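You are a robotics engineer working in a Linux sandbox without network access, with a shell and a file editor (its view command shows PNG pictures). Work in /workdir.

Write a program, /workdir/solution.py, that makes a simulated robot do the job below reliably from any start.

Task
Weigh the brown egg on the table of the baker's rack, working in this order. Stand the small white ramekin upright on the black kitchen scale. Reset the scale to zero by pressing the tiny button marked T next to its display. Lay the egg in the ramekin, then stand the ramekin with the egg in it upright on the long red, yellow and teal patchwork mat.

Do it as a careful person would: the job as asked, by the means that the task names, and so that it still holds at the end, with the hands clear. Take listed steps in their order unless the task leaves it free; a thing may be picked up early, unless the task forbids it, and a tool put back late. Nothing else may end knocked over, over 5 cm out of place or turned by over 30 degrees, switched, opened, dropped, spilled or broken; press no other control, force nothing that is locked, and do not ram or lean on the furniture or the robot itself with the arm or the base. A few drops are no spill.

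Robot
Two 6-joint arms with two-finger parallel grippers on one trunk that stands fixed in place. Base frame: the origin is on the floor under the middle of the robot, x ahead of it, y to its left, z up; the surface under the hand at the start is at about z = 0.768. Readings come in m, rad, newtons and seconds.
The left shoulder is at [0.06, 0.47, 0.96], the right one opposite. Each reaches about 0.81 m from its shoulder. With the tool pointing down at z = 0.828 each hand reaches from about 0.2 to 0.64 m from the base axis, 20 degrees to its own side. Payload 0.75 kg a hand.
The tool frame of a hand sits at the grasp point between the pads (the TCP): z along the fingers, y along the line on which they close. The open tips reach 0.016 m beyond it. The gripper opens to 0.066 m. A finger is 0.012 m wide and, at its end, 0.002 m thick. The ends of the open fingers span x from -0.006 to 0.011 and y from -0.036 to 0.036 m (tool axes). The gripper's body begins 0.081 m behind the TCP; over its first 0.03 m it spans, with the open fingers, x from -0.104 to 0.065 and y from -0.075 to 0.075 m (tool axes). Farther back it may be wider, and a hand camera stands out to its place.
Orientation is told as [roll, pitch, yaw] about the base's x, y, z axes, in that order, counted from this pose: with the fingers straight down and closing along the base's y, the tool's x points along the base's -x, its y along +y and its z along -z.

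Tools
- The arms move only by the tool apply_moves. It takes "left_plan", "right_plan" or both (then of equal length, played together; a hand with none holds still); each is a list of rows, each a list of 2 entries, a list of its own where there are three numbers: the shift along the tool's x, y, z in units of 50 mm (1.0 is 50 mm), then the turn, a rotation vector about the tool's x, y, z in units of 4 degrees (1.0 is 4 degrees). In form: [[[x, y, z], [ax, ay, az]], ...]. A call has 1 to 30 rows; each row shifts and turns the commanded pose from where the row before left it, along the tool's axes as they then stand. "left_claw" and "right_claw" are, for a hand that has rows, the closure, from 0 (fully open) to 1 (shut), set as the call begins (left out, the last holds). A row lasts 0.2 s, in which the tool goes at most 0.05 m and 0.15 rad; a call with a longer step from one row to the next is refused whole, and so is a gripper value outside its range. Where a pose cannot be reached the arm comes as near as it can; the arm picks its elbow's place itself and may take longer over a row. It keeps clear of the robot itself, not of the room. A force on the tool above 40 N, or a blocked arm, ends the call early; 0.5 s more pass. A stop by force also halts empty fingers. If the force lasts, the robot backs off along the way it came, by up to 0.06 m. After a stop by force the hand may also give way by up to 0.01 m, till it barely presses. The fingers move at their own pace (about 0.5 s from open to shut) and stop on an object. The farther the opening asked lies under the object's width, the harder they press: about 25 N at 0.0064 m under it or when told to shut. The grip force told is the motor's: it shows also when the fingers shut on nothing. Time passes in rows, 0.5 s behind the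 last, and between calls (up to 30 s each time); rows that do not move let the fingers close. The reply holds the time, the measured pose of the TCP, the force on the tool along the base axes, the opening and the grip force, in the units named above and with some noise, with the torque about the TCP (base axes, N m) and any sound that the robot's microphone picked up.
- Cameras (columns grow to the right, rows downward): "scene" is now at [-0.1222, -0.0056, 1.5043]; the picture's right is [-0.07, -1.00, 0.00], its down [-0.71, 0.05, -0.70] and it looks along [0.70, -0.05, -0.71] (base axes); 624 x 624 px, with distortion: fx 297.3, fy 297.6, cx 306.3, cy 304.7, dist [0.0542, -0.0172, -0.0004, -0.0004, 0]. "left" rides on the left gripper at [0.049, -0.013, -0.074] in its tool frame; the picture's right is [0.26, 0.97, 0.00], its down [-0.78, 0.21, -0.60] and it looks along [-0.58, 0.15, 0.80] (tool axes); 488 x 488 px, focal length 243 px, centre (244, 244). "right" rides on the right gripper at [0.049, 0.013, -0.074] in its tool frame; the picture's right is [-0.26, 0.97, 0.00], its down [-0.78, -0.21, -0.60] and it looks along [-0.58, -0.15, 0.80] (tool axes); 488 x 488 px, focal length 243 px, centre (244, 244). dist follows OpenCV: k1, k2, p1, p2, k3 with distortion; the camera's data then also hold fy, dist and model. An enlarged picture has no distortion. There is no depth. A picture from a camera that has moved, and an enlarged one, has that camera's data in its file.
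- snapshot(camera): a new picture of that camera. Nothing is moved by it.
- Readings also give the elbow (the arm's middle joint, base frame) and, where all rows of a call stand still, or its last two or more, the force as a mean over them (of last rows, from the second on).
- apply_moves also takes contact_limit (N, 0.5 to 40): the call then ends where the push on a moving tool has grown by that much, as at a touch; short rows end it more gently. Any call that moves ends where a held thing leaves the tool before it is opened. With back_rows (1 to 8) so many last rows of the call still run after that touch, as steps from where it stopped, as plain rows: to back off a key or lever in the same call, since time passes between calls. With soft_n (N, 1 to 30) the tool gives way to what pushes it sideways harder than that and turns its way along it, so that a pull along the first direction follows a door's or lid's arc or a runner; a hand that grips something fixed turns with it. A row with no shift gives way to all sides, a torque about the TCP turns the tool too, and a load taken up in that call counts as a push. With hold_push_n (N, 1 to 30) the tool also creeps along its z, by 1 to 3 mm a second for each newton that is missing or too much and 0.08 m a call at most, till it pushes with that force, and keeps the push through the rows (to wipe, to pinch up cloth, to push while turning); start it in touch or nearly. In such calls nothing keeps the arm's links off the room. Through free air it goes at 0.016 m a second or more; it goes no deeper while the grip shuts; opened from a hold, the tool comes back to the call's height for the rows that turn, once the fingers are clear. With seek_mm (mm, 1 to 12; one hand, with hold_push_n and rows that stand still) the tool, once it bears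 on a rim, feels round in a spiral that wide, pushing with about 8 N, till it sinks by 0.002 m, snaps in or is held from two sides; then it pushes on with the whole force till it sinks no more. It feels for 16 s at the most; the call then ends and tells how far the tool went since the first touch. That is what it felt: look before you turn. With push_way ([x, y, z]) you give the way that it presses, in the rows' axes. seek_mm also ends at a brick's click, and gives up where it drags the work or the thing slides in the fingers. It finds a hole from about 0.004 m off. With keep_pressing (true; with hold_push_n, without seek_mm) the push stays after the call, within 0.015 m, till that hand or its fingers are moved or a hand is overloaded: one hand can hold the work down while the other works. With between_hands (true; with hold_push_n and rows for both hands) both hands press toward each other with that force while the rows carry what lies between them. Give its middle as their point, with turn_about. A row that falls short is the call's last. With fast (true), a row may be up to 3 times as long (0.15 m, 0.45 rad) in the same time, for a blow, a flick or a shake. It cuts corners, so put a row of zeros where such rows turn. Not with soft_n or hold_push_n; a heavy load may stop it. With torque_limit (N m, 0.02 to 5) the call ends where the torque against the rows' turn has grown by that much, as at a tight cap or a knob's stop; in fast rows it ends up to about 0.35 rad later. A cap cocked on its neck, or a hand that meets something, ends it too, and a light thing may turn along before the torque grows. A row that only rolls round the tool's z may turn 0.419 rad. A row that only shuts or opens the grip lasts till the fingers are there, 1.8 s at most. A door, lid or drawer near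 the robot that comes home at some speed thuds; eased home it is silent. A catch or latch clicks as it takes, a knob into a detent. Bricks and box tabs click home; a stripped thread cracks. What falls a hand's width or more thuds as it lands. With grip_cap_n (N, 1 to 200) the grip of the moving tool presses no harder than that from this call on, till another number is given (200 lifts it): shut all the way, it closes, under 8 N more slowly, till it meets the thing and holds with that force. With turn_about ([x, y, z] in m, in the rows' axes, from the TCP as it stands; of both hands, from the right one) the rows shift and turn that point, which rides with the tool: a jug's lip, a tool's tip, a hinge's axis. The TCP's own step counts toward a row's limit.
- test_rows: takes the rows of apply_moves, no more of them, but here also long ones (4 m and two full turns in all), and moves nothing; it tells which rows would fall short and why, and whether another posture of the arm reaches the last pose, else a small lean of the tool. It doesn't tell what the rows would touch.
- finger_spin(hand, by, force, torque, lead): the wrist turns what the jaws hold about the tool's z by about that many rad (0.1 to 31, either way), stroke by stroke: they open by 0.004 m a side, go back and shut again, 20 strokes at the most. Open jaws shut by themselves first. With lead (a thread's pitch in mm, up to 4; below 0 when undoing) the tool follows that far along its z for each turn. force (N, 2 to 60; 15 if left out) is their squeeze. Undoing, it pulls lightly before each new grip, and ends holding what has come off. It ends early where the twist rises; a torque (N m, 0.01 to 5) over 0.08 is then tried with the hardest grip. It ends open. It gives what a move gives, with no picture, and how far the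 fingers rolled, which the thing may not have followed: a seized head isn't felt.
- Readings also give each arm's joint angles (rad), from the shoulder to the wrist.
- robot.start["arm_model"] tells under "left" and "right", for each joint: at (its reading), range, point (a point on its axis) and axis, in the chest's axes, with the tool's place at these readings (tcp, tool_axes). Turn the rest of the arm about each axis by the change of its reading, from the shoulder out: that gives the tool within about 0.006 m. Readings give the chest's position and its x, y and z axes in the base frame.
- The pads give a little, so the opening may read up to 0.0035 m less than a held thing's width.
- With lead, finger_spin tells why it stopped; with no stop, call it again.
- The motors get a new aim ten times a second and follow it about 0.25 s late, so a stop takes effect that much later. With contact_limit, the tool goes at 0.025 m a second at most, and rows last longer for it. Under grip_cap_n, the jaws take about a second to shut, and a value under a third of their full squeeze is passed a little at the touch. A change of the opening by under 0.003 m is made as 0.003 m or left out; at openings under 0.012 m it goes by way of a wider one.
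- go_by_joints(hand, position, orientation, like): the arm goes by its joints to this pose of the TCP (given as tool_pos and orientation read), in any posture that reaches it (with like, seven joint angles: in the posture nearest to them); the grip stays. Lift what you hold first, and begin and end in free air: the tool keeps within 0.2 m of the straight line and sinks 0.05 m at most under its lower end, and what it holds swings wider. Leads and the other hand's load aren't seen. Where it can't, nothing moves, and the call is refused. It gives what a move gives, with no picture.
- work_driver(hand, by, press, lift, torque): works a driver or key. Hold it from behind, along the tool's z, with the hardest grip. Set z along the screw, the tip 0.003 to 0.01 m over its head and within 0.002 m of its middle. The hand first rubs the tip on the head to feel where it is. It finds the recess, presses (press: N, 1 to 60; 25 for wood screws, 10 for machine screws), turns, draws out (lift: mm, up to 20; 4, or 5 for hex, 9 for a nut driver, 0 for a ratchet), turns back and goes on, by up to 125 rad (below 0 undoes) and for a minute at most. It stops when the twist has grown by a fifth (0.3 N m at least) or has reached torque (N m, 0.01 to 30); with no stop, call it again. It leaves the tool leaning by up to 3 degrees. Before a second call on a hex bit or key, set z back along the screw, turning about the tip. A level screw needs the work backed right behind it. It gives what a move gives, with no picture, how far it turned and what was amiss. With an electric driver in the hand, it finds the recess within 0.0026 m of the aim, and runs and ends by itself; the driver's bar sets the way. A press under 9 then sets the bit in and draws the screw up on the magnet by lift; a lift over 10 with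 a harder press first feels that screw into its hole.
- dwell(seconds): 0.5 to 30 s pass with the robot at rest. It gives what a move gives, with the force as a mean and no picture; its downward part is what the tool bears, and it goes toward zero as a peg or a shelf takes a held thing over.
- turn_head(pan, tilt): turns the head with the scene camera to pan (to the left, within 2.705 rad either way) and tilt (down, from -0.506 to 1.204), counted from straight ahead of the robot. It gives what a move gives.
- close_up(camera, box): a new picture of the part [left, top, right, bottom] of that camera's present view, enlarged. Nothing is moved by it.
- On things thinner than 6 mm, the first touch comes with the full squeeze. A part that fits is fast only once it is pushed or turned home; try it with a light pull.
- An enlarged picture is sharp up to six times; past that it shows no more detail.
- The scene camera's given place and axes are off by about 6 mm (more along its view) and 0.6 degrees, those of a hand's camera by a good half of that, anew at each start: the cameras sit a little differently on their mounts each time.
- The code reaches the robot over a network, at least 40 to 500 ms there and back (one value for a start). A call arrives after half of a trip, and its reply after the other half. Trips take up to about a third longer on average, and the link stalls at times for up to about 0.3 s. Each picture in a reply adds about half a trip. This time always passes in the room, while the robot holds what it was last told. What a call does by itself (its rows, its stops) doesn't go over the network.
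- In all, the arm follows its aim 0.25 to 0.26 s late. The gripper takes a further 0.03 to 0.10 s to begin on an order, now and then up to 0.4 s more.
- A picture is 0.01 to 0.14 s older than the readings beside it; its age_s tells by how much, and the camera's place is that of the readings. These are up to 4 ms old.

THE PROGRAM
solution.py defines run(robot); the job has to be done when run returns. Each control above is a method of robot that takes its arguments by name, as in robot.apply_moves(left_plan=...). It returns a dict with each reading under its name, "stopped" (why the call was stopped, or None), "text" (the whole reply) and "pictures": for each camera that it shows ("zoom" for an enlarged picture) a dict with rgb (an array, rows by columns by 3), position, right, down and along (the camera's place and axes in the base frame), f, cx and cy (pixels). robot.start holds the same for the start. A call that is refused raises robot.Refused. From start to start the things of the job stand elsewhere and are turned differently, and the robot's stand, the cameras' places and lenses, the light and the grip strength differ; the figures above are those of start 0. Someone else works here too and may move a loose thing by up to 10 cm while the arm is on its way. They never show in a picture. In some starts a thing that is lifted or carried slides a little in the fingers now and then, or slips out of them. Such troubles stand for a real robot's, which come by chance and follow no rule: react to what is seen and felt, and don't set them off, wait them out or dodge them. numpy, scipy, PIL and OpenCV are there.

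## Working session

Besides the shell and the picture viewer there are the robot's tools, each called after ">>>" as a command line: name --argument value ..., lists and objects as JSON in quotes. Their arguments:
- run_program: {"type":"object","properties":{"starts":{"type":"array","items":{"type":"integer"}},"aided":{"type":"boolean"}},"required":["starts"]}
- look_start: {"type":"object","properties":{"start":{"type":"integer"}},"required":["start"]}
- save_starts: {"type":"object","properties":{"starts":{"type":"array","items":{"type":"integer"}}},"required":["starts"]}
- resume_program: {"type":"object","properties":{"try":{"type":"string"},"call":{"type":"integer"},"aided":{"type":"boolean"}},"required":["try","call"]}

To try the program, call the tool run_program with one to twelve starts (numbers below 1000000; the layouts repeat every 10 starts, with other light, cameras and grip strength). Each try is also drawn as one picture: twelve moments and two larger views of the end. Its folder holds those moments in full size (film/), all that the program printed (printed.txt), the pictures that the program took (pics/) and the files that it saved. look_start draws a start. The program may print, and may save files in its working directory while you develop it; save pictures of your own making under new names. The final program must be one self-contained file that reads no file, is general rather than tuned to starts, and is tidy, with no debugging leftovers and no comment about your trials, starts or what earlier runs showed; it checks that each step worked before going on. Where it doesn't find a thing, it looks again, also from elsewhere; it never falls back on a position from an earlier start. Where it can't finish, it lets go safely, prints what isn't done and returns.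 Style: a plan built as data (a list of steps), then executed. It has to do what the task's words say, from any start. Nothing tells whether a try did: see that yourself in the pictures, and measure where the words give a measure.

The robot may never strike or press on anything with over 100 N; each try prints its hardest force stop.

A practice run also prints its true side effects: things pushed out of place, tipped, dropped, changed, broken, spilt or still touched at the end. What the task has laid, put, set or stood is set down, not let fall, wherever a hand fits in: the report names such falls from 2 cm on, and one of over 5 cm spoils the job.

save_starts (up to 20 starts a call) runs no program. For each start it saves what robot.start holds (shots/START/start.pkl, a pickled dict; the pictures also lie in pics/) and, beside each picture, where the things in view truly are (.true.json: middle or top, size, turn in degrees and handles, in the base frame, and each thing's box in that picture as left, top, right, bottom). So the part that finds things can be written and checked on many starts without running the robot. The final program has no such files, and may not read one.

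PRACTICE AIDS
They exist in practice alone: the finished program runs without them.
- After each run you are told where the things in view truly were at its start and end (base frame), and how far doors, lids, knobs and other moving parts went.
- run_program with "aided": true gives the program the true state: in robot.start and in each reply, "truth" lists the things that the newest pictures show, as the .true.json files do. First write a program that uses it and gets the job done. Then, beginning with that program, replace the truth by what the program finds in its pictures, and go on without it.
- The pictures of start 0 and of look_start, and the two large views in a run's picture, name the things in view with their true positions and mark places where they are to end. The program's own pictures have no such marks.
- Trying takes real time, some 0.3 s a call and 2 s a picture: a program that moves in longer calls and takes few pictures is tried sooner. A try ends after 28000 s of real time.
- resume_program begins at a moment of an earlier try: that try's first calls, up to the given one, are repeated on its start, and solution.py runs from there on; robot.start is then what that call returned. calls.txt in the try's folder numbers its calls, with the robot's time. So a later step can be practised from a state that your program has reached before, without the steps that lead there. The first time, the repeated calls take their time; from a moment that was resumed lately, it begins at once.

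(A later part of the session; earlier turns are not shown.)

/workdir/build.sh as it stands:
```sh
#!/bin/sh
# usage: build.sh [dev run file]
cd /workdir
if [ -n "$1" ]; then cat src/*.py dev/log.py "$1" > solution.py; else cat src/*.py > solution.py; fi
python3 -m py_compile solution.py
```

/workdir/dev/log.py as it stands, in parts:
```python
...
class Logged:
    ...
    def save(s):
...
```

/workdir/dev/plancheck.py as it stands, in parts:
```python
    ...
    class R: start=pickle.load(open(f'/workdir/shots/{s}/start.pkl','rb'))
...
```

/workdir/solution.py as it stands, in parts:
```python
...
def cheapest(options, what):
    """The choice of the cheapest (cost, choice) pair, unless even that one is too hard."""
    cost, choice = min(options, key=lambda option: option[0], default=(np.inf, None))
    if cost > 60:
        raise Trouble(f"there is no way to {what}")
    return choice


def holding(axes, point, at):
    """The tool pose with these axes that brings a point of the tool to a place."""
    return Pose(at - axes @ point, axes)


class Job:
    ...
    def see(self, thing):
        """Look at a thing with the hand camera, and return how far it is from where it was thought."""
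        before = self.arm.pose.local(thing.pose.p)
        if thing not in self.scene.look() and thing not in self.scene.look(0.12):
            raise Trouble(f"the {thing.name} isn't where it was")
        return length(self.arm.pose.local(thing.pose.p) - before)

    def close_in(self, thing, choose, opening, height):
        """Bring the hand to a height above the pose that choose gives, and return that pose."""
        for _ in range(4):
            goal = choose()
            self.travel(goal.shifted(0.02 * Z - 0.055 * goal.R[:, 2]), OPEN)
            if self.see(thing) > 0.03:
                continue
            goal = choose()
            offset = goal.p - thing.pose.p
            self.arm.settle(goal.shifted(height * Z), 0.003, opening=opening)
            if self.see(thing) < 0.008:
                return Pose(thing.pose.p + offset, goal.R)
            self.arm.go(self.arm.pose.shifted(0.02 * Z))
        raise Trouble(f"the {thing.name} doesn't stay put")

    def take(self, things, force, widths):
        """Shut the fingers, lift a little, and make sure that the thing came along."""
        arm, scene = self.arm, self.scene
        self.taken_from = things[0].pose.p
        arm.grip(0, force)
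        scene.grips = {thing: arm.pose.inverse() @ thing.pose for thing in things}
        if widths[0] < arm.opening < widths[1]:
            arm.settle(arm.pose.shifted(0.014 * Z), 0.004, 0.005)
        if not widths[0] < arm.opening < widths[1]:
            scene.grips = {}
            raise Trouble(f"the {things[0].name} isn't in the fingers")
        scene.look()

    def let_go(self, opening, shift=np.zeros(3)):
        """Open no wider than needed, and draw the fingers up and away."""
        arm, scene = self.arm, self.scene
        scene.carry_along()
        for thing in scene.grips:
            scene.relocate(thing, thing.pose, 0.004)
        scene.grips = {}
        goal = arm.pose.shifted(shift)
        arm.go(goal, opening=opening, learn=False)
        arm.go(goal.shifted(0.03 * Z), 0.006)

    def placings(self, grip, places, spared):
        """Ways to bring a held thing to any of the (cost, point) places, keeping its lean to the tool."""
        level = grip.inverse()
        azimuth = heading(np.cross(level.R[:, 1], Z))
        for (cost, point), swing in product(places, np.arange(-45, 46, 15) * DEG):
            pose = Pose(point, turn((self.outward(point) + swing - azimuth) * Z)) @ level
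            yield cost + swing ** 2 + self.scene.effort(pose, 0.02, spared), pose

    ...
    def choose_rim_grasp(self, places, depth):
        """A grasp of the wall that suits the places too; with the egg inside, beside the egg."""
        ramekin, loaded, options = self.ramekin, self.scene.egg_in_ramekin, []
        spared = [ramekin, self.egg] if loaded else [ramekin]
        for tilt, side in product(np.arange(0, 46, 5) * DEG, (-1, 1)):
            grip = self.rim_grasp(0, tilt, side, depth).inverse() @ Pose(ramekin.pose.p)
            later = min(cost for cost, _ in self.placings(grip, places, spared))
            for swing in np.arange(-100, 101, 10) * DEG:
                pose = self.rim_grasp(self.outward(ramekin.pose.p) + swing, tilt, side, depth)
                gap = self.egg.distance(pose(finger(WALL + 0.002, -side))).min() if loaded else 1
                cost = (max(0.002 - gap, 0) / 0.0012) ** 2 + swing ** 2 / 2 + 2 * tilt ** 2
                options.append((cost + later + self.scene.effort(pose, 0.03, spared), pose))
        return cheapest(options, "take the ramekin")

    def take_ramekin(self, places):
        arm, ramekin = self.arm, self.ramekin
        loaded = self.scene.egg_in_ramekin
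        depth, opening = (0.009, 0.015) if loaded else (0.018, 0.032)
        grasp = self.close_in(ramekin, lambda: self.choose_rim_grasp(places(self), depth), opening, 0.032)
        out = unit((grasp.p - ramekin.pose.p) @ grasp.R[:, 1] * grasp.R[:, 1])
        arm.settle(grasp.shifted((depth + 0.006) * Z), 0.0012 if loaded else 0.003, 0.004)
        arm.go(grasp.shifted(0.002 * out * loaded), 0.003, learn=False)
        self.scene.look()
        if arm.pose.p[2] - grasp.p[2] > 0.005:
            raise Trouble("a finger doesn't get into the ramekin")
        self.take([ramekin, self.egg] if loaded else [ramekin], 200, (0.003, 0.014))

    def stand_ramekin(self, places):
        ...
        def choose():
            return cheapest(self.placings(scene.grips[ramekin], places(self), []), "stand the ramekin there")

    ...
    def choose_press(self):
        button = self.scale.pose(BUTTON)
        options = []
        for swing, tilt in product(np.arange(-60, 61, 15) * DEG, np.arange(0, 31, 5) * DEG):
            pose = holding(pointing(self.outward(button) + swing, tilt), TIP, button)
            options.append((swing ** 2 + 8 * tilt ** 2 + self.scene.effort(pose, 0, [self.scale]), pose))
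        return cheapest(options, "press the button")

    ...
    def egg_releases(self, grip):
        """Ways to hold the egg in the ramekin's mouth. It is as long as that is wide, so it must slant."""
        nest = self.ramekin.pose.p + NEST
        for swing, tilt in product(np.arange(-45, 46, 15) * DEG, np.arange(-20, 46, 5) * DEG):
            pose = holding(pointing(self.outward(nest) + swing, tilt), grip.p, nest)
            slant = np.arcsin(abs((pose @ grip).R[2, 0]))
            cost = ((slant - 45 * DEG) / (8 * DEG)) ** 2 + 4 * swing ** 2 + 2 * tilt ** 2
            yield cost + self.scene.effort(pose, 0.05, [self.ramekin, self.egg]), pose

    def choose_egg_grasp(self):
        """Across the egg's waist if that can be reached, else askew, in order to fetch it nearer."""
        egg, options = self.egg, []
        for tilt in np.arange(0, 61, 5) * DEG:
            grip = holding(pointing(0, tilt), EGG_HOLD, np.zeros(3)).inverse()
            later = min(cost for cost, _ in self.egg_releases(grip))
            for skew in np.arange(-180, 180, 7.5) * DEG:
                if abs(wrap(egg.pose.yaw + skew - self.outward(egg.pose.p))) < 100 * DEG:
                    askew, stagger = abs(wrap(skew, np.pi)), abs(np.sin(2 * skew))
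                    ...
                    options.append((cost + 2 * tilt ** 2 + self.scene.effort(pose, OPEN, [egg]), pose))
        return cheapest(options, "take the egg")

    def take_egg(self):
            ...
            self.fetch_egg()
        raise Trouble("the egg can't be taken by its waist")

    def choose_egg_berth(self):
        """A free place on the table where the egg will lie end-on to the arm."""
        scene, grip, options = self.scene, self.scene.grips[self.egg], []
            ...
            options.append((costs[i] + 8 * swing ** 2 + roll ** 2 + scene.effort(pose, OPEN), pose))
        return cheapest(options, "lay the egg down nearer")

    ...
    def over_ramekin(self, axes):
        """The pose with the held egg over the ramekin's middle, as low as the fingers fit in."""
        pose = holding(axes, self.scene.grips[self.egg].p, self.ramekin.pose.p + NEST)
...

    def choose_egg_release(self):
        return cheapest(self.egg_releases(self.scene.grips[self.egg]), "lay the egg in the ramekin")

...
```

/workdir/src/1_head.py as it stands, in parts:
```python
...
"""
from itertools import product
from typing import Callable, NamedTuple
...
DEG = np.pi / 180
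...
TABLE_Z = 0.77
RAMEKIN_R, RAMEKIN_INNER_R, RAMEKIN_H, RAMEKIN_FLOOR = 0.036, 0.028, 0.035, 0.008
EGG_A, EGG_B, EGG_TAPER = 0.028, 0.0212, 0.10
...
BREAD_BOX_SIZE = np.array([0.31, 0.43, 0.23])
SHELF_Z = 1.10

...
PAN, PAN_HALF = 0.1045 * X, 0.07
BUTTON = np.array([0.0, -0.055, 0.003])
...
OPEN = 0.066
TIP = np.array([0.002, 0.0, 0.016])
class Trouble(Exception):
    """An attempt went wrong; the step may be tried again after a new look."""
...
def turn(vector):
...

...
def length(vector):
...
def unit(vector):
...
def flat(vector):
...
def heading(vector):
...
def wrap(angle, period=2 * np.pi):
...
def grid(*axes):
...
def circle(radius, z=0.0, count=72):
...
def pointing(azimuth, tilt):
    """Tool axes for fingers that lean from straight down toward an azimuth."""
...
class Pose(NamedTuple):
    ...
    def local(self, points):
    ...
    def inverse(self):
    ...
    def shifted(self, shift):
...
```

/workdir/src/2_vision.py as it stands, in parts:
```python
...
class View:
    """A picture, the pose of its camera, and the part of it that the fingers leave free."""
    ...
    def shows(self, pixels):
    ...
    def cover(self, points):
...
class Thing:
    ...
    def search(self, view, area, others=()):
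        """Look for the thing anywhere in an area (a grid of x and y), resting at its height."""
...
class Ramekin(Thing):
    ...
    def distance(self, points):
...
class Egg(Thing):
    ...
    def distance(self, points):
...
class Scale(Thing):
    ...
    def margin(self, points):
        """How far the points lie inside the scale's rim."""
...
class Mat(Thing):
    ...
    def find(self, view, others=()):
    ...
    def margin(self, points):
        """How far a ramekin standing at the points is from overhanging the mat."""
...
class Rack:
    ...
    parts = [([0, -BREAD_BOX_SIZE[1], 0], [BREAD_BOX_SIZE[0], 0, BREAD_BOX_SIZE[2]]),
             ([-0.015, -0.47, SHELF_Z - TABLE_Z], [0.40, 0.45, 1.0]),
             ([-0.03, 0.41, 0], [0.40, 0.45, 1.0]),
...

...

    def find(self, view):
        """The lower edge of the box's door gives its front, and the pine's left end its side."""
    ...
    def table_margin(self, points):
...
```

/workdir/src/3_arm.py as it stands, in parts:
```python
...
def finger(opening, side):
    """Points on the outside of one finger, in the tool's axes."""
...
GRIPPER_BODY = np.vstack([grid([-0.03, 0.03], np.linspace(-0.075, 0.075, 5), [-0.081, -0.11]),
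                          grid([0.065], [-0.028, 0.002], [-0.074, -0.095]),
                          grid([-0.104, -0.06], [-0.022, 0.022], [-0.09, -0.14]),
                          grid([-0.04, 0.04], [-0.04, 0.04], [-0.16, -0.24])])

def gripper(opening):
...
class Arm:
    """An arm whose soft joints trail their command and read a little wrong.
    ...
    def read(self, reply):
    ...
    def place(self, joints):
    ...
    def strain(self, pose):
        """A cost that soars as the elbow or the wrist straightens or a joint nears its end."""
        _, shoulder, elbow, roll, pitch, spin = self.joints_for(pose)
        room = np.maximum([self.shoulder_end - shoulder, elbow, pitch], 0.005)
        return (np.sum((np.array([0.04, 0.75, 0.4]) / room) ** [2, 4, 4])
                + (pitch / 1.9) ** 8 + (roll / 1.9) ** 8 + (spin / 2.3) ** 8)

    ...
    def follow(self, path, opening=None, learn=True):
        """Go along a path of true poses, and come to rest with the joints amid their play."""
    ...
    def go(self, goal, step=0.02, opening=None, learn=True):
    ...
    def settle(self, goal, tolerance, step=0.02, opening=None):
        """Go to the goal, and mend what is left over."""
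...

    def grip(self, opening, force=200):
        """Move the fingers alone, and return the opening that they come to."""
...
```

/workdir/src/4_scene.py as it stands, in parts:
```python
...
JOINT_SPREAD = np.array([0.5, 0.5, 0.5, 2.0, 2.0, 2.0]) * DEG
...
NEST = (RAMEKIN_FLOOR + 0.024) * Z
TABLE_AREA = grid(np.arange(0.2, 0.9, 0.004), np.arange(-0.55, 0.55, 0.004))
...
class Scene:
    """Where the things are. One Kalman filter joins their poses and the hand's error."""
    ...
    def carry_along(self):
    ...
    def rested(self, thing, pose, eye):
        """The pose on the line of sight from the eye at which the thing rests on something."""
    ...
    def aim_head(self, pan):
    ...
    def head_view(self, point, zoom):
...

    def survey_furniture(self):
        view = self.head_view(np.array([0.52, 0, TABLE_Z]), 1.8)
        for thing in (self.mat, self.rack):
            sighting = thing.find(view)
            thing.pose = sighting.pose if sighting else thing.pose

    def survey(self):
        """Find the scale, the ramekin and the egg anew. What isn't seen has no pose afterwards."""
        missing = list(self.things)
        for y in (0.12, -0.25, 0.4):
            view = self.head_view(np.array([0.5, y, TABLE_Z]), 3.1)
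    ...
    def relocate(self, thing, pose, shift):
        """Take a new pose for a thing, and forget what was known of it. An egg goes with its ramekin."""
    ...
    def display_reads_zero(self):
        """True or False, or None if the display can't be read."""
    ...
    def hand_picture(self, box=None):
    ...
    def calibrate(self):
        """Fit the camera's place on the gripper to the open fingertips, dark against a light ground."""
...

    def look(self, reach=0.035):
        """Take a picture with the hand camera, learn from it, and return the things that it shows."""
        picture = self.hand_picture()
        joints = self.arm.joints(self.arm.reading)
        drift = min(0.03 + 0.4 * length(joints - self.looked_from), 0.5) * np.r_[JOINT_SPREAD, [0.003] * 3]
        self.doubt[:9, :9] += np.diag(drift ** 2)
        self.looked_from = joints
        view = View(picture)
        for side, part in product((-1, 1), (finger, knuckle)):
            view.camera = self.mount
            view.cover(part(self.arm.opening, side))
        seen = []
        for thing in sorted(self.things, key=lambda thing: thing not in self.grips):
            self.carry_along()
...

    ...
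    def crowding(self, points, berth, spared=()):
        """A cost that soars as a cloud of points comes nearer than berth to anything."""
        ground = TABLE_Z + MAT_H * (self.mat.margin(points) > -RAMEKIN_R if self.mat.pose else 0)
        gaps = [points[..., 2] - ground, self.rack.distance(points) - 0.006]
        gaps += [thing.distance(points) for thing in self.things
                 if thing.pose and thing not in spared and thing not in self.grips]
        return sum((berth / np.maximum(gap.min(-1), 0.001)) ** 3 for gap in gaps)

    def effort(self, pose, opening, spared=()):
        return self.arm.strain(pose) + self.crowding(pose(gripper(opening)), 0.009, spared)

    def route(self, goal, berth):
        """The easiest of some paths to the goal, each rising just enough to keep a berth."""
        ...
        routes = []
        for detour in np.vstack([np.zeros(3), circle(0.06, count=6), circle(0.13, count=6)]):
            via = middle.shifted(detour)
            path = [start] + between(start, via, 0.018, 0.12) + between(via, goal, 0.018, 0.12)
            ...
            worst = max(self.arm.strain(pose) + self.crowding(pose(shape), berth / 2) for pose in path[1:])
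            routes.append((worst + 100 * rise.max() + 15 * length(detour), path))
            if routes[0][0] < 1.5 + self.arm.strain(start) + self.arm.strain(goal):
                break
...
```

View /workdir/m0.png

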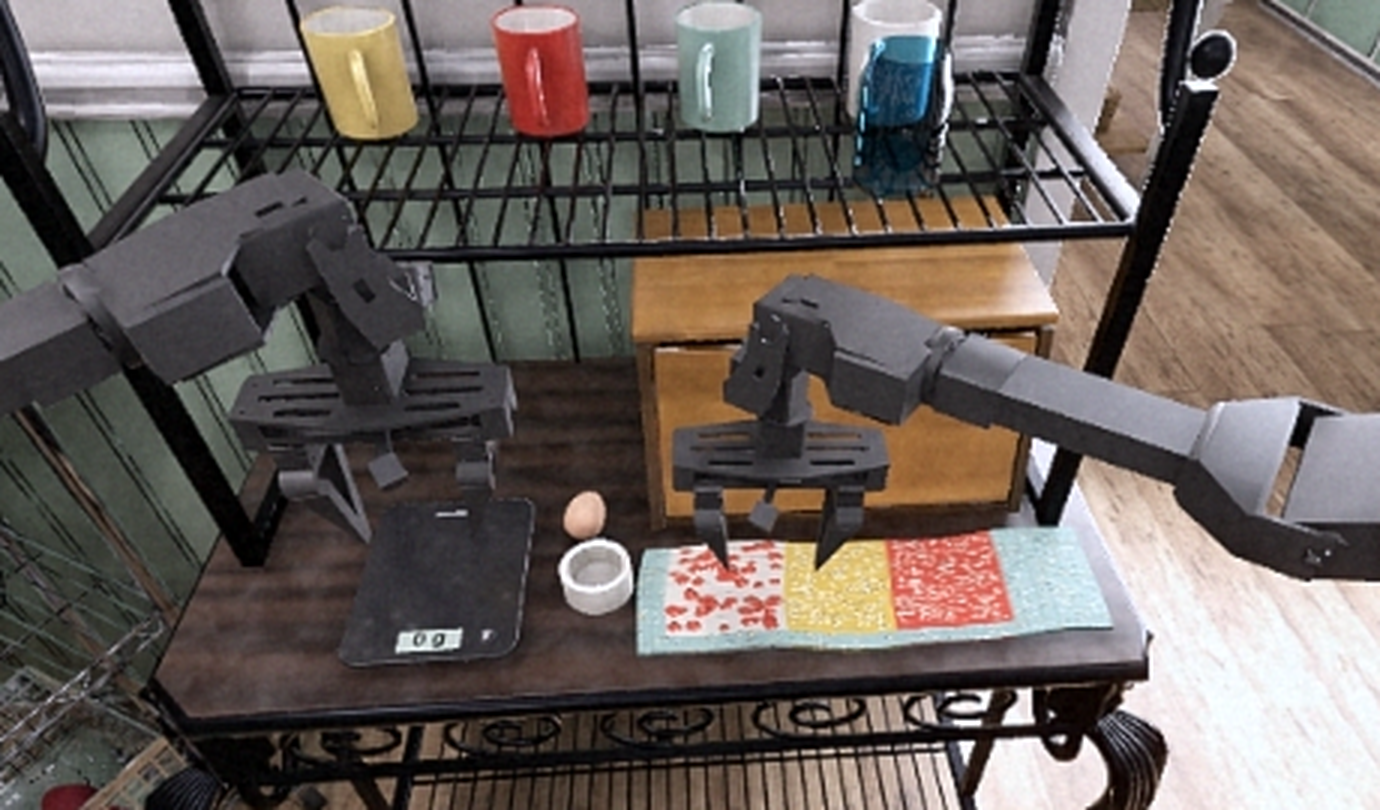

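```bash
cd /workdir && python3 - <<'EOF'
import re
def sub(path, old, new):
    s=open(path).read(); assert s.count(old)==1, (path, old, s.count(old)); open(path,'w').write(s.replace(old,new))
sub('src/1_head.py','SHELF_Z = 1.10','SHELF_Z = 1.11')
sub('src/2_vision.py','([-0.015, -0.47, SHELF_Z - TABLE_Z]','([0, -0.47, SHELF_Z - TABLE_Z]')
sub('src/3_arm.py','grid([-0.04, 0.04], [-0.04, 0.04], [-0.16, -0.24])','grid([-0.035, 0.035], [-0.035, 0.035], [-0.16, -0.23])')
sub('src/3_arm.py','room = np.maximum([self.shoulder_end - shoulder, elbow, pitch], 0.005)\n        return (np.sum((np.array([0.04, 0.75, 0.4]) / room) ** [2, 4, 4])',
 'room = np.maximum([self.shoulder_end + 0.01 - shoulder, elbow, pitch], 0.002)\n        return (np.sum((np.array([0.05, 0.75, 0.4]) / room) ** [2, 4, 4])')
sub('src/3_arm.py','''    def grip(self, opening, force=200):''','''    def realign(self):
        """In free air, tell the arm the commanded pose outright: after a stop it is only roughly known."""
        angles = Rotation.from_matrix(self.command.R @ pointing(0, 0).T).as_euler("xyz")
        self.reply = self.robot.go_by_joints(hand=self.side, position=self.command.p.tolist(),
                                             orientation=angles.tolist(),
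                                             like=list(self.reply[self.side + "_joint angles"]))
        self.reading = self.read(self.reply)
        self.bias[:] = 0

    def grip(self, opening, force=200):''')
sub('src/4_scene.py','''    def survey_furniture(self):
        view = self.head_view(np.array([0.52, 0, TABLE_Z]), 1.8)
        for thing in (self.mat, self.rack):
            sighting = thing.find(view)
            thing.pose = sighting.pose if sighting else thing.pose

    def survey(self):
        """Find the scale, the ramekin and the egg anew. What isn't seen has no pose afterwards."""
        missing = list(self.things)
''','''    def survey_furniture(self, view=None):
        view = view or self.head_view(np.array([0.52, 0, TABLE_Z]), 1.8)
        for thing in (self.mat, self.rack):
            sighting = thing.find(view)
            thing.pose = sighting.pose if sighting else thing.pose

    @property
    def missing(self):
        return [thing for thing in [self.mat, self.rack] + self.things if not thing.pose]

    def survey(self):
        """Find the things anew. The scale, the ramekin or the egg has no pose afterwards if it isn't seen."""
        self.survey_furniture()
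        missing = list(self.things)
''')
sub('src/4_scene.py','''    def look(self, reach=0.035):
        """Take a picture with the hand camera, learn from it, and return the things that it shows."""
        picture = self.hand_picture()
        joints = self.arm.joints(self.arm.reading)
        drift = min(0.03 + 0.4 * length(joints - self.looked_from), 0.5) * np.r_[JOINT_SPREAD, [0.003] * 3]
        self.doubt[:9, :9] += np.diag(drift ** 2)
        self.looked_from = joints
        view = View(picture)
        for side, part in product((-1, 1), (finger, knuckle)):
            view.camera = self.mount
            view.cover(part(self.arm.opening, side))
        seen = []
''','''    def hand_view(self):
        view = View(self.hand_picture(), self.mount)
        for side, part in product((-1, 1), (finger, knuckle)):
            view.cover(part(self.arm.opening, side))
        view.camera = self.arm.pose @ self.mount
        return view

    def search_by_hand(self):
        view = self.hand_view()
        if not (self.mat.pose and self.rack.pose):
            self.survey_furniture(view)
        for thing in self.things:
            if not thing.pose and self.search(thing, view):
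                self.relocate(thing, thing.pose, 0.02)

    def look(self, reach=0.035):
        """Take a picture with the hand camera, learn from it, and return the things that it shows."""
        view = self.hand_view()
        joints = self.arm.joints(self.arm.reading)
        drift = min(0.03 + 0.4 * length(joints - self.looked_from), 0.5) * np.r_[JOINT_SPREAD, [0.003] * 3]
        self.doubt[:9, :9] += np.diag(drift ** 2)
        self.looked_from = joints
        seen = []
''')
sub('src/4_scene.py','''        gaps = [points[..., 2] - ground, self.rack.distance(points) - 0.006]
        gaps += [thing.distance(points) for thing in self.things
''','''        gaps = [points[..., 2] - ground] + ([self.rack.distance(points) - 0.006] if self.rack.pose else [])
        gaps += [thing.distance(points) for thing in self.things
''')
sub('src/4_scene.py','''        return self.arm.strain(pose) + self.crowding(pose(gripper(opening)), 0.009, spared)
''','''        """The cost of working at a pose, with room to rise from it."""
        points = pose(np.vstack([gripper(opening), GRIPPER_BODY + 0.035 * pose.R[2]]))
        return self.arm.strain(pose) + self.crowding(points, 0.009, spared)
''')
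sub('src/4_scene.py','''        for detour in np.vstack([np.zeros(3), circle(0.06, count=6), circle(0.13, count=6)]):
''','''        dip = min(start.p[2], goal.p[2]) - middle.p[2]
        for detour in np.vstack([np.zeros(3), dip * Z, circle(0.06, dip, 6), circle(0.13, dip, 6)]):
''')
sub('src/4_scene.py','15 * length(detour), path))','15 * length(flat(detour)), path))')
sub('src/4_scene.py','if routes[0][0] < 1.5 +','if routes[-1][0] < 1.5 +')
EOF
cat > src/5_job.py <<'EOF'


# ---------------------------------------------------------------------------- doing

PARKING = {"left": Pose(np.array([0.25, 0.33, 0.99]), pointing(-30 * DEG, 0)),
           "right": Pose(np.array([0.25, -0.42, 1.02]), pointing(0, 0))}
FINGERTIP_VIEWS = [Pose(np.array([0.225, y, 0.99]), pointing(0, tilt * DEG))
                   for y, tilt in [(0.1, -26), (0.04, -22), (0.16, -30)]]
LOOKOUTS = [Pose(np.array([0.33, y, 0.93]), pointing(azimuth * DEG, 0))
            for y, azimuth in [(0.25, 0), (0.1, 0), (-0.05, -20)]]
WALL_R = (RAMEKIN_R + RAMEKIN_INNER_R) / 2
WALL = RAMEKIN_R - RAMEKIN_INNER_R
EGG_HOLD = TIP - 0.007 * Z
EGG_FORCE = 10
EGG_SKEW = 25 * DEG


def cheapest(options, what):
    """The choice of the cheapest (cost, choice) pair, unless even that one is too hard."""
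    cost, choice = min(options, key=lambda option: option[0], default=(np.inf, None))
    if cost > 150:
        raise Trouble(f"there is no way to {what}")
    return choice


def holding(axes, point, at):
    """The tool pose with these axes that brings a point of the tool to a place."""
    return Pose(at - axes @ point, axes)


class Job:
    def __init__(self, robot):
        self.arm, self.spare = Arm(robot, "left"), Arm(robot, "right")
        self.scene = Scene(robot, self.arm)
        self.scale, self.ramekin, self.egg = self.scene.things
        self.prepared = False
        self.taken = None
        self.presses = 0
        self.tared = self.weighed = False

    def prepare(self):
        self.spare.go(PARKING["right"], 0.035)
        for pose in FINGERTIP_VIEWS:
            self.arm.go(pose, 0.035, OPEN)
            if self.scene.calibrate():
                break
        self.arm.go(PARKING["left"], 0.035)
        self.scene.aim_head(0.0)
        self.prepared = True

    # How far the job has got.

    def take_stock(self):
        """Find everything, if need be from other places, and read the scale."""
        scene = self.scene
        scene.survey()
        for pan in (0.3, -0.3, 0.0):
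            if scene.missing:
                scene.aim_head(pan)
                scene.survey()
        if scene.missing:
            for pose in LOOKOUTS:
                if scene.missing:
                    self.travel(pose, OPEN)
                    scene.search_by_hand()
            self.park()
        if scene.missing:
            raise Trouble(f"the {scene.missing[0].name} isn't found")
        if self.ramekin_on_scale() and self.presses and not self.weighed:
            zero = scene.display_reads_zero()
            if scene.egg_in_ramekin:
                self.weighed = self.tared and zero is False
            else:
                self.tared = zero is True

    def ramekin_on_scale(self):
        spot = self.scale.pose.local(self.ramekin.pose.p) - PAN
        return self.weighed or abs(spot[:2]).max() < PAN_HALF - RAMEKIN_R

    def scale_tared(self):
        return self.tared

    def egg_weighed(self):
        return self.weighed and self.scene.egg_in_ramekin

    def ramekin_on_mat(self):
        return self.scene.mat.margin(self.ramekin.pose.p) > 0.005

    # Moves that all steps share.

    def outward(self, point):
        return heading(point - self.arm.shoulder)

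    def travel(self, goal, opening=None):
        self.arm.follow(self.scene.route(goal, 0.011 if self.scene.grips else 0.02), opening)

    def park(self):
        self.travel(PARKING["left"])

    def see(self, thing):
        """Look at a thing with the hand camera, and return how far it is from where it was thought."""
        before = self.arm.pose.local(thing.pose.p)
        if thing not in self.scene.look() and thing not in self.scene.look(0.12):
            raise Trouble(f"the {thing.name} isn't where it was")
        return length(self.arm.pose.local(thing.pose.p) - before)

    def close_in(self, thing, choose, opening, height):
        """Bring the hand to a height above the pose that choose gives, and return that pose."""
        for _ in range(4):
            goal = choose()
            self.travel(goal.shifted(0.02 * Z - 0.055 * goal.R[:, 2]), OPEN)
            if self.see(thing) > 0.03:
                continue
            goal = choose()
            offset = goal.p - thing.pose.p
            self.arm.settle(goal.shifted(height * Z), 0.003, opening=opening)
            if self.see(thing) < 0.008:
                return Pose(thing.pose.p + offset, goal.R)
            self.arm.go(self.arm.pose.shifted(0.02 * Z))
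        raise Trouble(f"the {thing.name} doesn't stay put")

    def take(self, things, force, widths):
        """Shut the fingers, lift a little, and make sure that the thing came along."""
        arm, scene = self.arm, self.scene
        self.taken = things[0], things[0].pose
        arm.grip(0, force)
        scene.grips = {thing: arm.pose.inverse() @ thing.pose for thing in things}
        if widths[0] < arm.opening < widths[1]:
            arm.settle(arm.pose.shifted(0.014 * Z), 0.004, 0.005)
        if not widths[0] < arm.opening < widths[1]:
            self.let_go(min(arm.opening + 0.012, OPEN))
            raise Trouble(f"the {things[0].name} isn't in the fingers")
        scene.look()

    def let_go(self, opening, shift=np.zeros(3)):
        """Open no wider than needed, and draw the fingers up and away."""
        arm, scene = self.arm, self.scene
        scene.carry_along()
        for thing in scene.grips:
            scene.relocate(thing, thing.pose, 0.004)
        scene.grips = {}
        goal = arm.pose.shifted(shift)
        arm.go(goal, opening=opening, learn=False)
        arm.go(goal.shifted(0.03 * Z), 0.006)

    def placings(self, grip, places, spared):
        """Ways to bring a held thing to any of the (cost, point) places, keeping its lean to the tool."""
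        level = grip.inverse()
        azimuth = heading(np.cross(level.R[:, 1], Z))
        for (cost, point), swing in product(places, np.arange(-45, 46, 15) * DEG):
            pose = Pose(point, turn((self.outward(point) + swing - azimuth) * Z)) @ level
            yield cost + swing ** 2 + self.scene.effort(pose, 0.02, spared), pose

    # After trouble.

    def put_down(self, where_it_was):
        """Set down what is held, where it was taken or else right below."""
        arm, scene = self.arm, self.scene
        scene.carry_along()
        thing, pose = self.taken
        if where_it_was:
            self.travel((pose @ scene.grips[thing].inverse()).shifted(0.014 * Z))
            scene.carry_along()
        drop = thing.pose.p - scene.rested(thing, thing.pose, thing.pose.p + Z).p
        arm.go(arm.pose.shifted(-drop - 0.002 * Z), 0.004, learn=False)
        self.let_go(min(arm.opening + 0.007, OPEN))

    def withdraw(self):
        """Draw the hand back from the rack without a plan, as when there seems to be no free way."""
        pose = self.arm.pose
        clear = pose.shifted(np.clip(TABLE_Z + 0.1 - pose.p[2], 0, 0.03) * Z)
        self.arm.go(clear, 0.008, learn=False)
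        self.arm.go(clear.shifted(0.06 * unit(flat(self.arm.shoulder - pose.p))), 0.015, learn=False)

    def recover(self, refused):
        """Get the hand empty and parked."""
        arm, scene = self.arm, self.scene
        for attempt in range(4):
            try:
                if scene.grips and arm.grip(0, EGG_FORCE if self.taken[0] is self.egg else 200) < 0.003:
                    self.let_go(0)
                if scene.grips:
                    self.put_down(where_it_was=attempt == 0)
                if attempt or arm.pose.p[2] < TABLE_Z + 0.07:
                    self.withdraw()
                self.park()
                arm.realign()
                return
            except (Trouble, refused) as trouble:
                print("While making room:", trouble)

    # The ramekin.

    def pan_places(self):
        spots = np.vstack([np.zeros(3), circle(0.015, count=4)])
        return [(60 * length(spot), self.scale.pose(PAN + spot)) for spot in spots]

    def mat_places(self):
        mat = self.scene.mat
        spots = mat.pose(grid(np.arange(-0.19, 0.2, 0.01), [-0.012, 0, 0.012], [0]))
        spots = spots[np.argsort(length(spots - self.arm.shoulder))[:18]]
        return [((0.028 / max(mat.margin(spot), 0.001)) ** 4, spot) for spot in spots]

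    def rim_grasp(self, azimuth, tilt, side, depth):
        axes = pointing(azimuth, tilt)
        wall = self.ramekin.pose.p + side * WALL_R * axes[:, 1] + (RAMEKIN_H - depth / 2) * Z
        return holding(axes, TIP - depth / 2 / np.cos(tilt) * Z, wall)

    def choose_rim_grasp(self, places, depth):
        """A grasp of the wall that suits the places too; with the egg inside, beside the egg."""
        ramekin, loaded, options = self.ramekin, self.scene.egg_in_ramekin, []
        spared = [ramekin, self.egg] if loaded else [ramekin]
        for tilt, side in product(np.arange(0, 46, 5) * DEG, (-1, 1)):
            grip = self.rim_grasp(0, tilt, side, depth).inverse() @ Pose(ramekin.pose.p)
            later = min(cost for cost, _ in self.placings(grip, places, spared))
            for swing in np.arange(-100, 101, 10) * DEG:
                pose = self.rim_grasp(self.outward(ramekin.pose.p) + swing, tilt, side, depth)
                gap = self.egg.distance(pose(finger(WALL + 0.002, -side))).min() if loaded else 1
                cost = (max(0.002 - gap, 0) / 0.0012) ** 2 + swing ** 2 / 2 + 2 * tilt ** 2
                options.append((cost + later + self.scene.effort(pose, 0.03, spared), pose))
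        return cheapest(options, "take the ramekin")

    def take_ramekin(self, places):
        arm, ramekin = self.arm, self.ramekin
        loaded = self.scene.egg_in_ramekin
        depth, opening = (0.009, 0.015) if loaded else (0.018, 0.032)
        grasp = self.close_in(ramekin, lambda: self.choose_rim_grasp(places(self), depth), opening, 0.032)
        out = unit((grasp.p - ramekin.pose.p) @ grasp.R[:, 1] * grasp.R[:, 1])
        arm.settle(grasp.shifted((depth + 0.006) * Z), 0.0012 if loaded else 0.003, 0.004)
        arm.go(grasp.shifted(0.002 * out * loaded), 0.003, learn=False)
        self.scene.look()
        if arm.pose.p[2] - grasp.p[2] > 0.005:
            raise Trouble("a finger doesn't get into the ramekin")
        self.take([ramekin, self.egg] if loaded else [ramekin], 200, (0.003, 0.014))

    def stand_ramekin(self, places):
        arm, scene, ramekin = self.arm, self.scene, self.ramekin

        def choose():
            return cheapest(self.placings(scene.grips[ramekin], places(self), []), "stand the ramekin there")

        self.travel(choose().shifted(0.014 * Z))
        scene.look()
        goal = choose()
        arm.settle(goal.shifted(0.008 * Z), 0.003, 0.01)
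        arm.go(goal.shifted(-0.004 * Z), 0.003, learn=False)
        scene.carry_along()
        out = unit(flat(goal.p - ramekin.pose.p) @ goal.R[:, 1] * goal.R[:, 1])
        self.let_go(*((0.015, 0.002 * out) if self.egg in scene.grips else (0.03,)))

    # The button.

    def choose_press(self):
        button = self.scale.pose(BUTTON)
        options = []
        for swing, tilt in product(np.arange(-60, 61, 15) * DEG, np.arange(0, 31, 5) * DEG):
            pose = holding(pointing(self.outward(button) + swing, tilt), TIP, button)
            options.append((swing ** 2 + 8 * tilt ** 2 + self.scene.effort(pose, 0, [self.scale]), pose))
        return cheapest(options, "press the button")

    def press_tare(self):
        arm = self.arm
        touch = self.close_in(self.scale, self.choose_press, 0.05, 0.02)
        arm.grip(0)
        arm.settle(touch.shifted(0.006 * Z), 0.0012, 0.005)
        self.presses += 1
        arm.go(touch.shifted(-0.011 * min(self.presses, 4) * Z), 0.003, learn=False)
        arm.go(touch.shifted(0.025 * Z), 0.008, learn=False)

    # The egg.

    def egg_releases(self, grip):
        """Ways to hold the egg in the ramekin's mouth. It is as long as that is wide, so it must slant."""
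        nest = self.ramekin.pose.p + NEST
        for swing, tilt in product(np.arange(-45, 46, 15) * DEG, np.arange(-20, 46, 5) * DEG):
            pose = holding(pointing(self.outward(nest) + swing, tilt), grip.p, nest)
            slant = np.arcsin(abs((pose @ grip).R[2, 0]))
            cost = ((slant - 45 * DEG) / (8 * DEG)) ** 2 + 4 * swing ** 2 + 2 * tilt ** 2
            yield cost + self.scene.effort(pose, 0.05, [self.ramekin, self.egg]), pose

    def choose_egg_grasp(self):
        """Across the egg's waist if that can be reached, else askew, in order to fetch it nearer."""
        egg, options = self.egg, []
        far = length(egg.pose.p - self.arm.shoulder) > 0.74
        for tilt in (np.arange(40, 61, 2.5) if far else np.arange(0, 61, 5)) * DEG:
            grip = holding(pointing(0, tilt), EGG_HOLD, np.zeros(3)).inverse()
            later = min(cost for cost, _ in self.egg_releases(grip))
            for skew, short in product(np.arange(-180, 180, 7.5) * DEG, (0, 0.003, 0.006) if far else (0,)):
                if abs(wrap(egg.pose.yaw + skew - self.outward(egg.pose.p))) < 100 * DEG:
                    askew, stagger = abs(wrap(skew, np.pi)), abs(np.sin(2 * skew))
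                    hold = EGG_HOLD + (short - 0.004 * stagger * np.sin(tilt)) * Z + short / 2 * X
                    pose = holding(pointing(egg.pose.yaw + skew, tilt), hold, egg.pose.p)
                    cost = 8 * stagger ** 2 + (short / 0.0015) ** 2 + (later if askew < EGG_SKEW else 20)
                    options.append((cost + 2 * tilt ** 2 + self.scene.effort(pose, OPEN, [egg]), pose))
        return cheapest(options, "take the egg")

    def take_egg(self):
        for _ in range(3):
            grasp = self.close_in(self.egg, self.choose_egg_grasp, OPEN, 0.025)
            self.arm.settle(grasp, 0.002, 0.005)
            self.see(self.egg)
            self.take([self.egg], EGG_FORCE, (0.034, 0.061))
            if self.arm.opening < 2 * EGG_B + 0.004:
                return
            self.fetch_egg()
        raise Trouble("the egg can't be taken by its waist")

    def choose_egg_berth(self):
        """A free place on the table where the egg will lie end-on to the arm."""
        scene, grip, options = self.scene, self.scene.grips[self.egg], []
        level = turn(-self.egg.pose.yaw * Z) @ self.arm.pose.R
        level = turn(np.cross((level @ grip.R)[:, 0], X)) @ level
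        spots = np.c_[TABLE_AREA, np.full(len(TABLE_AREA), self.egg.rests_at)][::7]
        room = np.min([scene.rack.table_margin(spots), scene.rack.distance(spots) - 0.02,
                       -self.scale.margin(spots), -scene.mat.margin(spots) - RAMEKIN_R + 0.02], 0)
        costs = ((0.05 / np.maximum(room, 0.001)) ** 4 + ((length(spots - self.arm.shoulder) - 0.63) / 0.03) ** 2
                 + 10 * length(spots - self.egg.pose.p))
        for i, swing, end, roll in product(np.argsort(costs)[:40:4], np.arange(-45, 46, 15) * DEG, (0, np.pi),
                                           np.arange(-30, 31, 15) * DEG):
            axes = turn((self.outward(spots[i]) + swing + end) * Z) @ turn(roll * X) @ level
            pose = holding(axes, grip.p, spots[i])
            options.append((costs[i] + 8 * swing ** 2 + roll ** 2 + scene.effort(pose, OPEN), pose))
        return cheapest(options, "lay the egg down nearer")

    def fetch_egg(self):
        goal = self.choose_egg_berth()
        self.travel(goal.shifted(0.012 * Z))
        self.arm.go(goal.shifted(-0.002 * Z), 0.003, learn=False)
        self.let_go(OPEN)

    def over_ramekin(self, axes):
        """The pose with the held egg over the ramekin's middle, as low as the fingers fit in."""
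        pose = holding(axes, self.scene.grips[self.egg].p, self.ramekin.pose.p + NEST)
        fingers = pose(np.vstack([finger(self.arm.opening + 0.006, side) for side in (-1, 1)]))
        heights = np.arange(0.002, 0.03, 0.001)
        gaps = self.ramekin.distance(fingers + heights[:, None, None] * Z).min(1)
        return pose.shifted(heights[np.argmax(gaps > 0)] * Z)

    def choose_egg_release(self):
        return cheapest(self.egg_releases(self.scene.grips[self.egg]), "lay the egg in the ramekin")

    def lay_egg(self):
        arm, egg = self.arm, self.egg
        for _ in range(3):
            axes = self.choose_egg_release().R
            self.travel(self.over_ramekin(axes).shifted(0.032 * Z))
            if self.see(self.ramekin) < 0.015:
                break
        arm.settle(self.over_ramekin(axes).shifted(0.022 * Z), 0.0015, 0.008)
        self.see(self.ramekin)
        arm.settle(self.over_ramekin(axes), 0.002, 0.003)
        self.scene.look()
        self.let_go(min(arm.opening + 0.007, OPEN))
        wedged = turn(egg.pose.yaw * Z) @ turn(-np.sign(egg.pose.R[2, 0]) * 22 * DEG * Y)
        self.scene.relocate(egg, Pose(self.ramekin.pose.p + NEST, wedged), 0.004)
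EOF
cat > src/6_plan.py <<'EOF'


# ---------------------------------------------------------------------------- the plan

class Step(NamedTuple):
    words: str
    actions: list
    done: Callable


PLAN = [
    Step("stand the ramekin on the scale",
         [(Job.take_ramekin, Job.pan_places), (Job.stand_ramekin, Job.pan_places)], Job.ramekin_on_scale),
    Step("reset the scale to zero",
         [(Job.press_tare,)], Job.scale_tared),
    Step("lay the egg in the ramekin",
         [(Job.take_egg,), (Job.lay_egg,)], Job.egg_weighed),
    Step("stand the ramekin with the egg on the mat",
         [(Job.take_ramekin, Job.mat_places), (Job.stand_ramekin, Job.mat_places)], Job.ramekin_on_mat),
]
ROUNDS = 14


def run(robot):
    """Look, do the first step that isn't done, and look again, until all are done."""
    job = Job(robot)
    undone = PLAN
    for rounds_left in reversed(range(ROUNDS)):
        try:
            if not job.prepared:
                job.prepare()
            job.take_stock()
            undone = list(dropwhile(lambda step: step.done(job), PLAN))
            if not undone or not rounds_left:
                break
            print("Next:", undone[0].words)
            for action, *arguments in undone[0].actions:
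                action(job, *arguments)
            job.park()
        except (Trouble, robot.Refused) as trouble:
            print("Trouble:", trouble)
            job.recover(robot.Refused)
    print("Not done: " + "; ".join(step.words for step in undone) if undone else "All steps are done.")
EOF
sed -i 's/^from itertools import product/from itertools import dropwhile, product/' src/1_head.py
cat > dev/run2.py <<'EOF'
_run = run
import builtins
def print(*a, **k):
    builtins.print(*a, **k)
    if 'file' not in k: builtins.print('##', *a, file=_out, flush=True)
def run(robot):
    if not isinstance(robot, Replay): robot = Logged(robot)
    try: _run(robot)
    finally:
        if isinstance(robot, Logged): robot.save()
EOF
cat dev/trace.py dev/run2.py > dev/cur.py; ./build.sh dev/cur.py; python3 dev/plancheck.py
```

```text
0 ram c1 az-50 t15 q[ 0.98  1.05 -0.05  0.85  0.16]
  egg c4 az-16 t35 q[ 1.06  1.01  0.43  0.53 -0.68] skew 0
  rel c1 az-24 t-5 q[ 1.01  0.89 -0.    1.33 -0.  ] slant -40
  ram2 c5 az6 t25 q[ 0.79  1.36  0.43  0.69 -0.97] gap -0.0
  mat c1 az-64 t25 q[ 1.07  0.87 -0.15  0.78  0.33] margin 32 3.0
1 ram c1 az-66 t10 q[ 0.91  1.19 -0.03  0.88  0.14]
  egg c3 az-14 t40 q[ 1.11  0.96  0.77  0.67 -1.26] skew 0
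  rel c1 az-36 t-5 q[ 1.03  0.84 -0.    1.36 -0.  ] slant -45
  ram2 c7 az4 t35 q[ 0.83  1.37  0.78  0.7  -1.46] gap -0.2
  mat c2 az-73 t35 q[ 1.19  0.71 -0.24  0.67  0.41] margin 32 3.0
2 ram c1 az-67 t10 q[ 0.93  1.14 -0.03  0.9   0.14]
  egg c3 az-23 t35 q[ 1.04  1.05  0.54  0.56 -0.89] skew 0
  rel c1 az-36 t-5 q[ 1.03  0.85 -0.    1.35 -0.  ] slant -40
  ram2 c7 az4 t35 q[ 0.83  1.37  0.78  0.7  -1.46] gap -0.2
  mat c2 az-73 t35 q[ 1.18  0.71 -0.24  0.66  0.41] margin 32 3.0
3 ram c1 az-49 t10 q[ 0.91  1.18  0.01  0.88 -0.07]
  egg c3 az-59 t35 q[ 1.13  0.88 -0.42  0.6   0.7 ] skew 0
  rel c1 az-31 t-10 q[1.   0.92 0.   1.4  0.  ] slant -45
  ram2 c5 az-1 t25 q[ 0.73  1.47  0.46  0.65 -1.01] gap -0.0
  mat c2 az-70 t25 q[ 1.11  0.8  -0.14  0.82  0.32] margin 32 3.0
4 ram c1 az-55 t15 q[ 0.99  1.04 -0.04  0.86  0.16]
  egg c24 az-71 t45 q[ 1.27  0.67 -0.79  0.72  1.21] skew -82
  berth c4 az-112 t30 q[ 1.14  0.83 -0.58  1.09  1.61] [0.48 0.06 0.79]
  egg c5 az-22 t35 q[ 0.93  1.29  0.65  0.46 -1.01] skew 7
  rel c2 az-29 t-5 q[1.1  0.71 0.   1.42 0.  ] slant 40
  ram2 c6 az-59 t35 q[ 0.82  1.38 -0.75  0.58  1.27] gap -0.2
  mat c2 az-37 t35 q[ 1.13  0.81  0.26  0.62 -0.43] margin 32 3.5
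5 ram c1 az-67 t10 q[ 0.93  1.14 -0.03  0.9   0.14]
  egg c5 az-33 t40 q[ 1.28  0.62  0.19  0.56 -0.28] skew 0
  rel c1 az-39 t-5 q[ 0.88  1.12 -0.    1.22 -0.  ] slant -45
  ram2 c6 az-9 t30 q[ 0.69  1.59  0.67  0.56 -1.23] gap -0.1
  mat c2 az-76 t30 q[ 1.12  0.8  -0.19  0.72  0.37] margin 32 2.9
6 ram c1 az-65 t10 q[ 0.97  1.05 -0.03  0.94  0.14]
  egg c42 az-48 t58 q[ 1.4   0.54 -0.75  0.28  0.86] skew -75
  berth c5 az-112 t43 q[ 1.1   1.01 -0.91  0.95  1.83] [0.43 0.   0.79]
  egg c4 az-37 t30 q[ 0.94  1.22  0.33  0.5  -0.56] skew 0
  rel c2 az-36 t-10 q[ 1.12  0.69 -0.    1.51  0.  ] slant 40
  ram2 c7 az-16 t35 q[ 0.74  1.54  0.76  0.42 -1.14] gap -0.2
  mat c2 az-73 t35 q[ 1.19  0.71 -0.24  0.67  0.41] margin 32 4.2
7 ram c1 az-49 t5 q[ 0.76  1.46  0.01  0.84 -0.08]
  egg c3 az-36 t20 q[ 0.83  1.39  0.06  0.58 -0.15] skew 0
  rel c2 az-26 t-20 q[1.05 0.84 0.   1.6  0.  ] slant -40
  ram2 c4 az4 t15 q[ 0.72  1.44  0.22  0.78 -0.79] gap 0.1
  mat c1 az-67 t15 q[ 1.06  0.85 -0.07  0.98  0.26] margin 32 2.7
8 ram c1 az-55 t15 q[ 0.94  1.13 -0.05  0.81  0.16]
  egg c8 az1 t55 q[ 1.27  0.79  1.18  0.69 -1.61] skew -8
  rel c0 az-29 t10 q[ 0.89  1.11 -0.    0.96 -0.  ] slant -45
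  ram2 c6 az-59 t35 q[ 0.82  1.38 -0.75  0.58  1.27] gap -0.2
  mat c2 az-37 t35 q[ 1.13  0.81  0.26  0.61 -0.43] margin 32 2.2
9 ram c1 az-48 t10 q[ 0.9   1.2   0.01  0.87 -0.07]
  egg c28 az-8 t58 q[ 1.38  0.57  1.08  0.5  -1.32] skew -90
  berth c5 az30 t42 q[ 1.23  0.73  0.79  1.27 -1.83] [0.47 0.05 0.79]
  egg c5 az-68 t35 q[ 0.91  1.32 -0.67  0.44  1.03] skew -8
  rel c2 az-29 t-5 q[ 1.1   0.71  0.    1.42 -0.  ] slant -40
  ram2 c6 az-59 t35 q[ 0.82  1.38 -0.75  0.58  1.27] gap -0.2
  mat c2 az-37 t35 q[ 1.13  0.81  0.26  0.61 -0.43] margin 32 3.4
```

>>> run_program --starts '[0,6]' --aided true

```text
start 0: the program ran to its end; ended at 258 s after 126 calls; force stops 0; side effects: none; picture: runs/011_start0/film.png
truly, at the start (base frame, m): ramekin middle [0.506, 0.101, 0.787], turned -1.0 degrees; kitchen scale pan top [0.538, 0.26, 0.788], turned -90.0 degrees; kitchen scale tare button middle [0.434, 0.205, 0.789], slid to -0.0 (shut 0.0, open 0.002); hen egg middle [0.595, 0.117, 0.791], turned -16.0 degrees; quilted table mat middle [0.481, -0.183, 0.773], its own corners [[0.552, -0.424, 0.773], [0.551, 0.052, 0.773], [0.413, 0.058, 0.773], [0.414, -0.419, 0.773]], 100% lying open; bread box door middle [0.614, -0.165, 0.882], turned to -0.0 degrees (shut 0.0, open 92.0); kitchen scale middle [0.52, 0.26, 0.779], turned -90.0 degrees; blue canning jar middle [0.665, -0.2, 1.181], turned 90.0 degrees
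truly, at the end (base frame, m): ramekin middle [0.482, -0.031, 0.793], turned -44.0 degrees; kitchen scale pan top [0.538, 0.26, 0.788], turned -90.0 degrees; kitchen scale tare button middle [0.434, 0.205, 0.789], slid to -0.0 (shut 0.0, open 0.002); hen egg middle [0.483, -0.032, 0.806], turned -87.0 degrees; quilted table mat middle [0.481, -0.183, 0.773], its own corners [[0.552, -0.424, 0.773], [0.551, 0.052, 0.773], [0.413, 0.058, 0.773], [0.414, -0.419, 0.773]], 100% lying open; kitchen scale middle [0.52, 0.26, 0.779], turned -90.0 degrees
truly, parts that move: kitchen scale tare button slides from 0 (shut) to 2 (open) mm: -0 at the start, -0 to 2 on the way, -0 at the end; bread box door turns from 0 (shut) to 92 (open) degrees: -0 at the start, -0 to -0 on the way, -0 at the end; microwave start button slides from 0 (shut) to 2 (open) mm: -0 at the start, -0 to -0 on the way, -0 at the end; microwave stop button slides from 0 (shut) to 2 (open) mm: -0 at the start, -0 to -0 on the way, -0 at the end
Next: stand the ramekin on the scale
Next: reset the scale to zero
Next: lay the egg in the ramekin
Next: stand the ramekin with the egg on the mat
Trouble: a finger doesn't get into the ramekin
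Next: stand the ramekin with the egg on the mat
Trouble: a finger doesn't get into the ramekin
Next: stand the ramekin with the egg on the mat
All steps are done.

start 6: the program ran to its end; ended at 504 s after 256 calls; force stops 0; side effects: none; picture: runs/011_start6/film.png
truly, at the start (base frame, m): ramekin middle [0.38, 0.01, 0.787], turned 90.0 degrees; kitchen scale pan top [0.488, 0.16, 0.788], turned -90.0 degrees; kitchen scale tare button middle [0.384, 0.105, 0.789], slid to -0.0 (shut 0.0, open 0.002); hen egg middle [0.653, 0.009, 0.791], turned -153.0 degrees; quilted table mat middle [0.431, -0.283, 0.773], its own corners [[0.502, -0.524, 0.773], [0.501, -0.048, 0.773], [0.363, -0.042, 0.773], [0.364, -0.519, 0.773]], 100% lying open; bread box door middle [0.564, -0.265, 0.882], turned to -0.0 degrees (shut 0.0, open 92.0); kitchen scale middle [0.47, 0.16, 0.779], turned -90.0 degrees; blue canning jar middle [0.615, -0.3, 1.181], turned 90.0 degrees; bread box middle [0.689, -0.265, 0.884], turned -90.0 degrees; mug middle [0.752, -0.145, 1.172], turned 165.0 degrees; mug middle [0.754, -0.311, 1.172], turned 150.0 degrees
truly, at the end (base frame, m): ramekin middle [0.493, 0.159, 0.805], turned 123.0 degrees; kitchen scale pan top [0.488, 0.16, 0.788], turned -90.0 degrees; kitchen scale tare button middle [0.384, 0.105, 0.789], slid to -0.0 (shut 0.0, open 0.002); hen egg middle [0.653, 0.009, 0.791], turned -153.0 degrees; quilted table mat middle [0.431, -0.283, 0.773], its own corners [[0.502, -0.524, 0.773], [0.501, -0.048, 0.773], [0.363, -0.042, 0.773], [0.364, -0.519, 0.773]], 100% lying open; kitchen scale middle [0.47, 0.16, 0.779], turned -90.0 degrees; bread box door middle [0.564, -0.265, 0.882], turned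 to -0.0 degrees (shut 0.0, open 92.0); microwave stop button middle [0.501, 0.611, 1.068], slid to -0.0 (shut 0.0, open 0.002); microwave start button middle [0.539, 0.583, 1.068], slid to -0.0 (shut 0.0, open 0.002); microwave timer dial middle [0.513, 0.586, 1.15], turned to 0.0 degrees (shut 0.0, open 270.0); blue canning jar middle [0.615, -0.3, 1.181], turned 90.0 degrees
truly, parts that move: kitchen scale tare button slides from 0 (shut) to 2 (open) mm: -0 at the start, -0 to 2 on the way, -0 at the end; bread box door turns from 0 (shut) to 92 (open) degrees: -0 at the start, -0 to -0 on the way, -0 at the end; microwave stop button slides from 0 (shut) to 2 (open) mm: -0 at the start, -0 to -0 on the way, -0 at the end; microwave start button slides from 0 (shut) to 2 (open) mm: -0 at the start, -0 to -0 on the way, -0 at the end; microwave timer dial turns from 0 (shut) to 270 (open) degrees: 0 at the start, 0 to 0 on the way, 0 at the end
Next: stand the ramekin on the scale
Next: reset the scale to zero
Next: lay the egg in the ramekin
Trouble: there is no way to take the egg
Next: lay the egg in the ramekin
Trouble: the egg isn't where it was
Next: lay the egg in the ramekin
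Trouble: the egg isn't where it was
Next: lay the egg in the ramekin
Trouble: the egg isn't where it was
Next: lay the egg in the ramekin
Trouble: the egg isn't where it was
Next: lay the egg in the ramekin
Trouble: the egg isn't where it was
Next: lay the egg in the ramekin
Trouble: the egg isn't where it was
Next: lay the egg in the ramekin
Trouble: the egg isn't where it was
Next: lay the egg in the ramekin
Trouble: the egg isn't where it was
Next: lay the egg in the ramekin
Trouble: the egg isn't where it was
Next: lay the egg in the ramekin
Trouble: the egg isn't where it was
Not done: lay the egg in the ramekin; stand the ramekin with the egg on the mat
```

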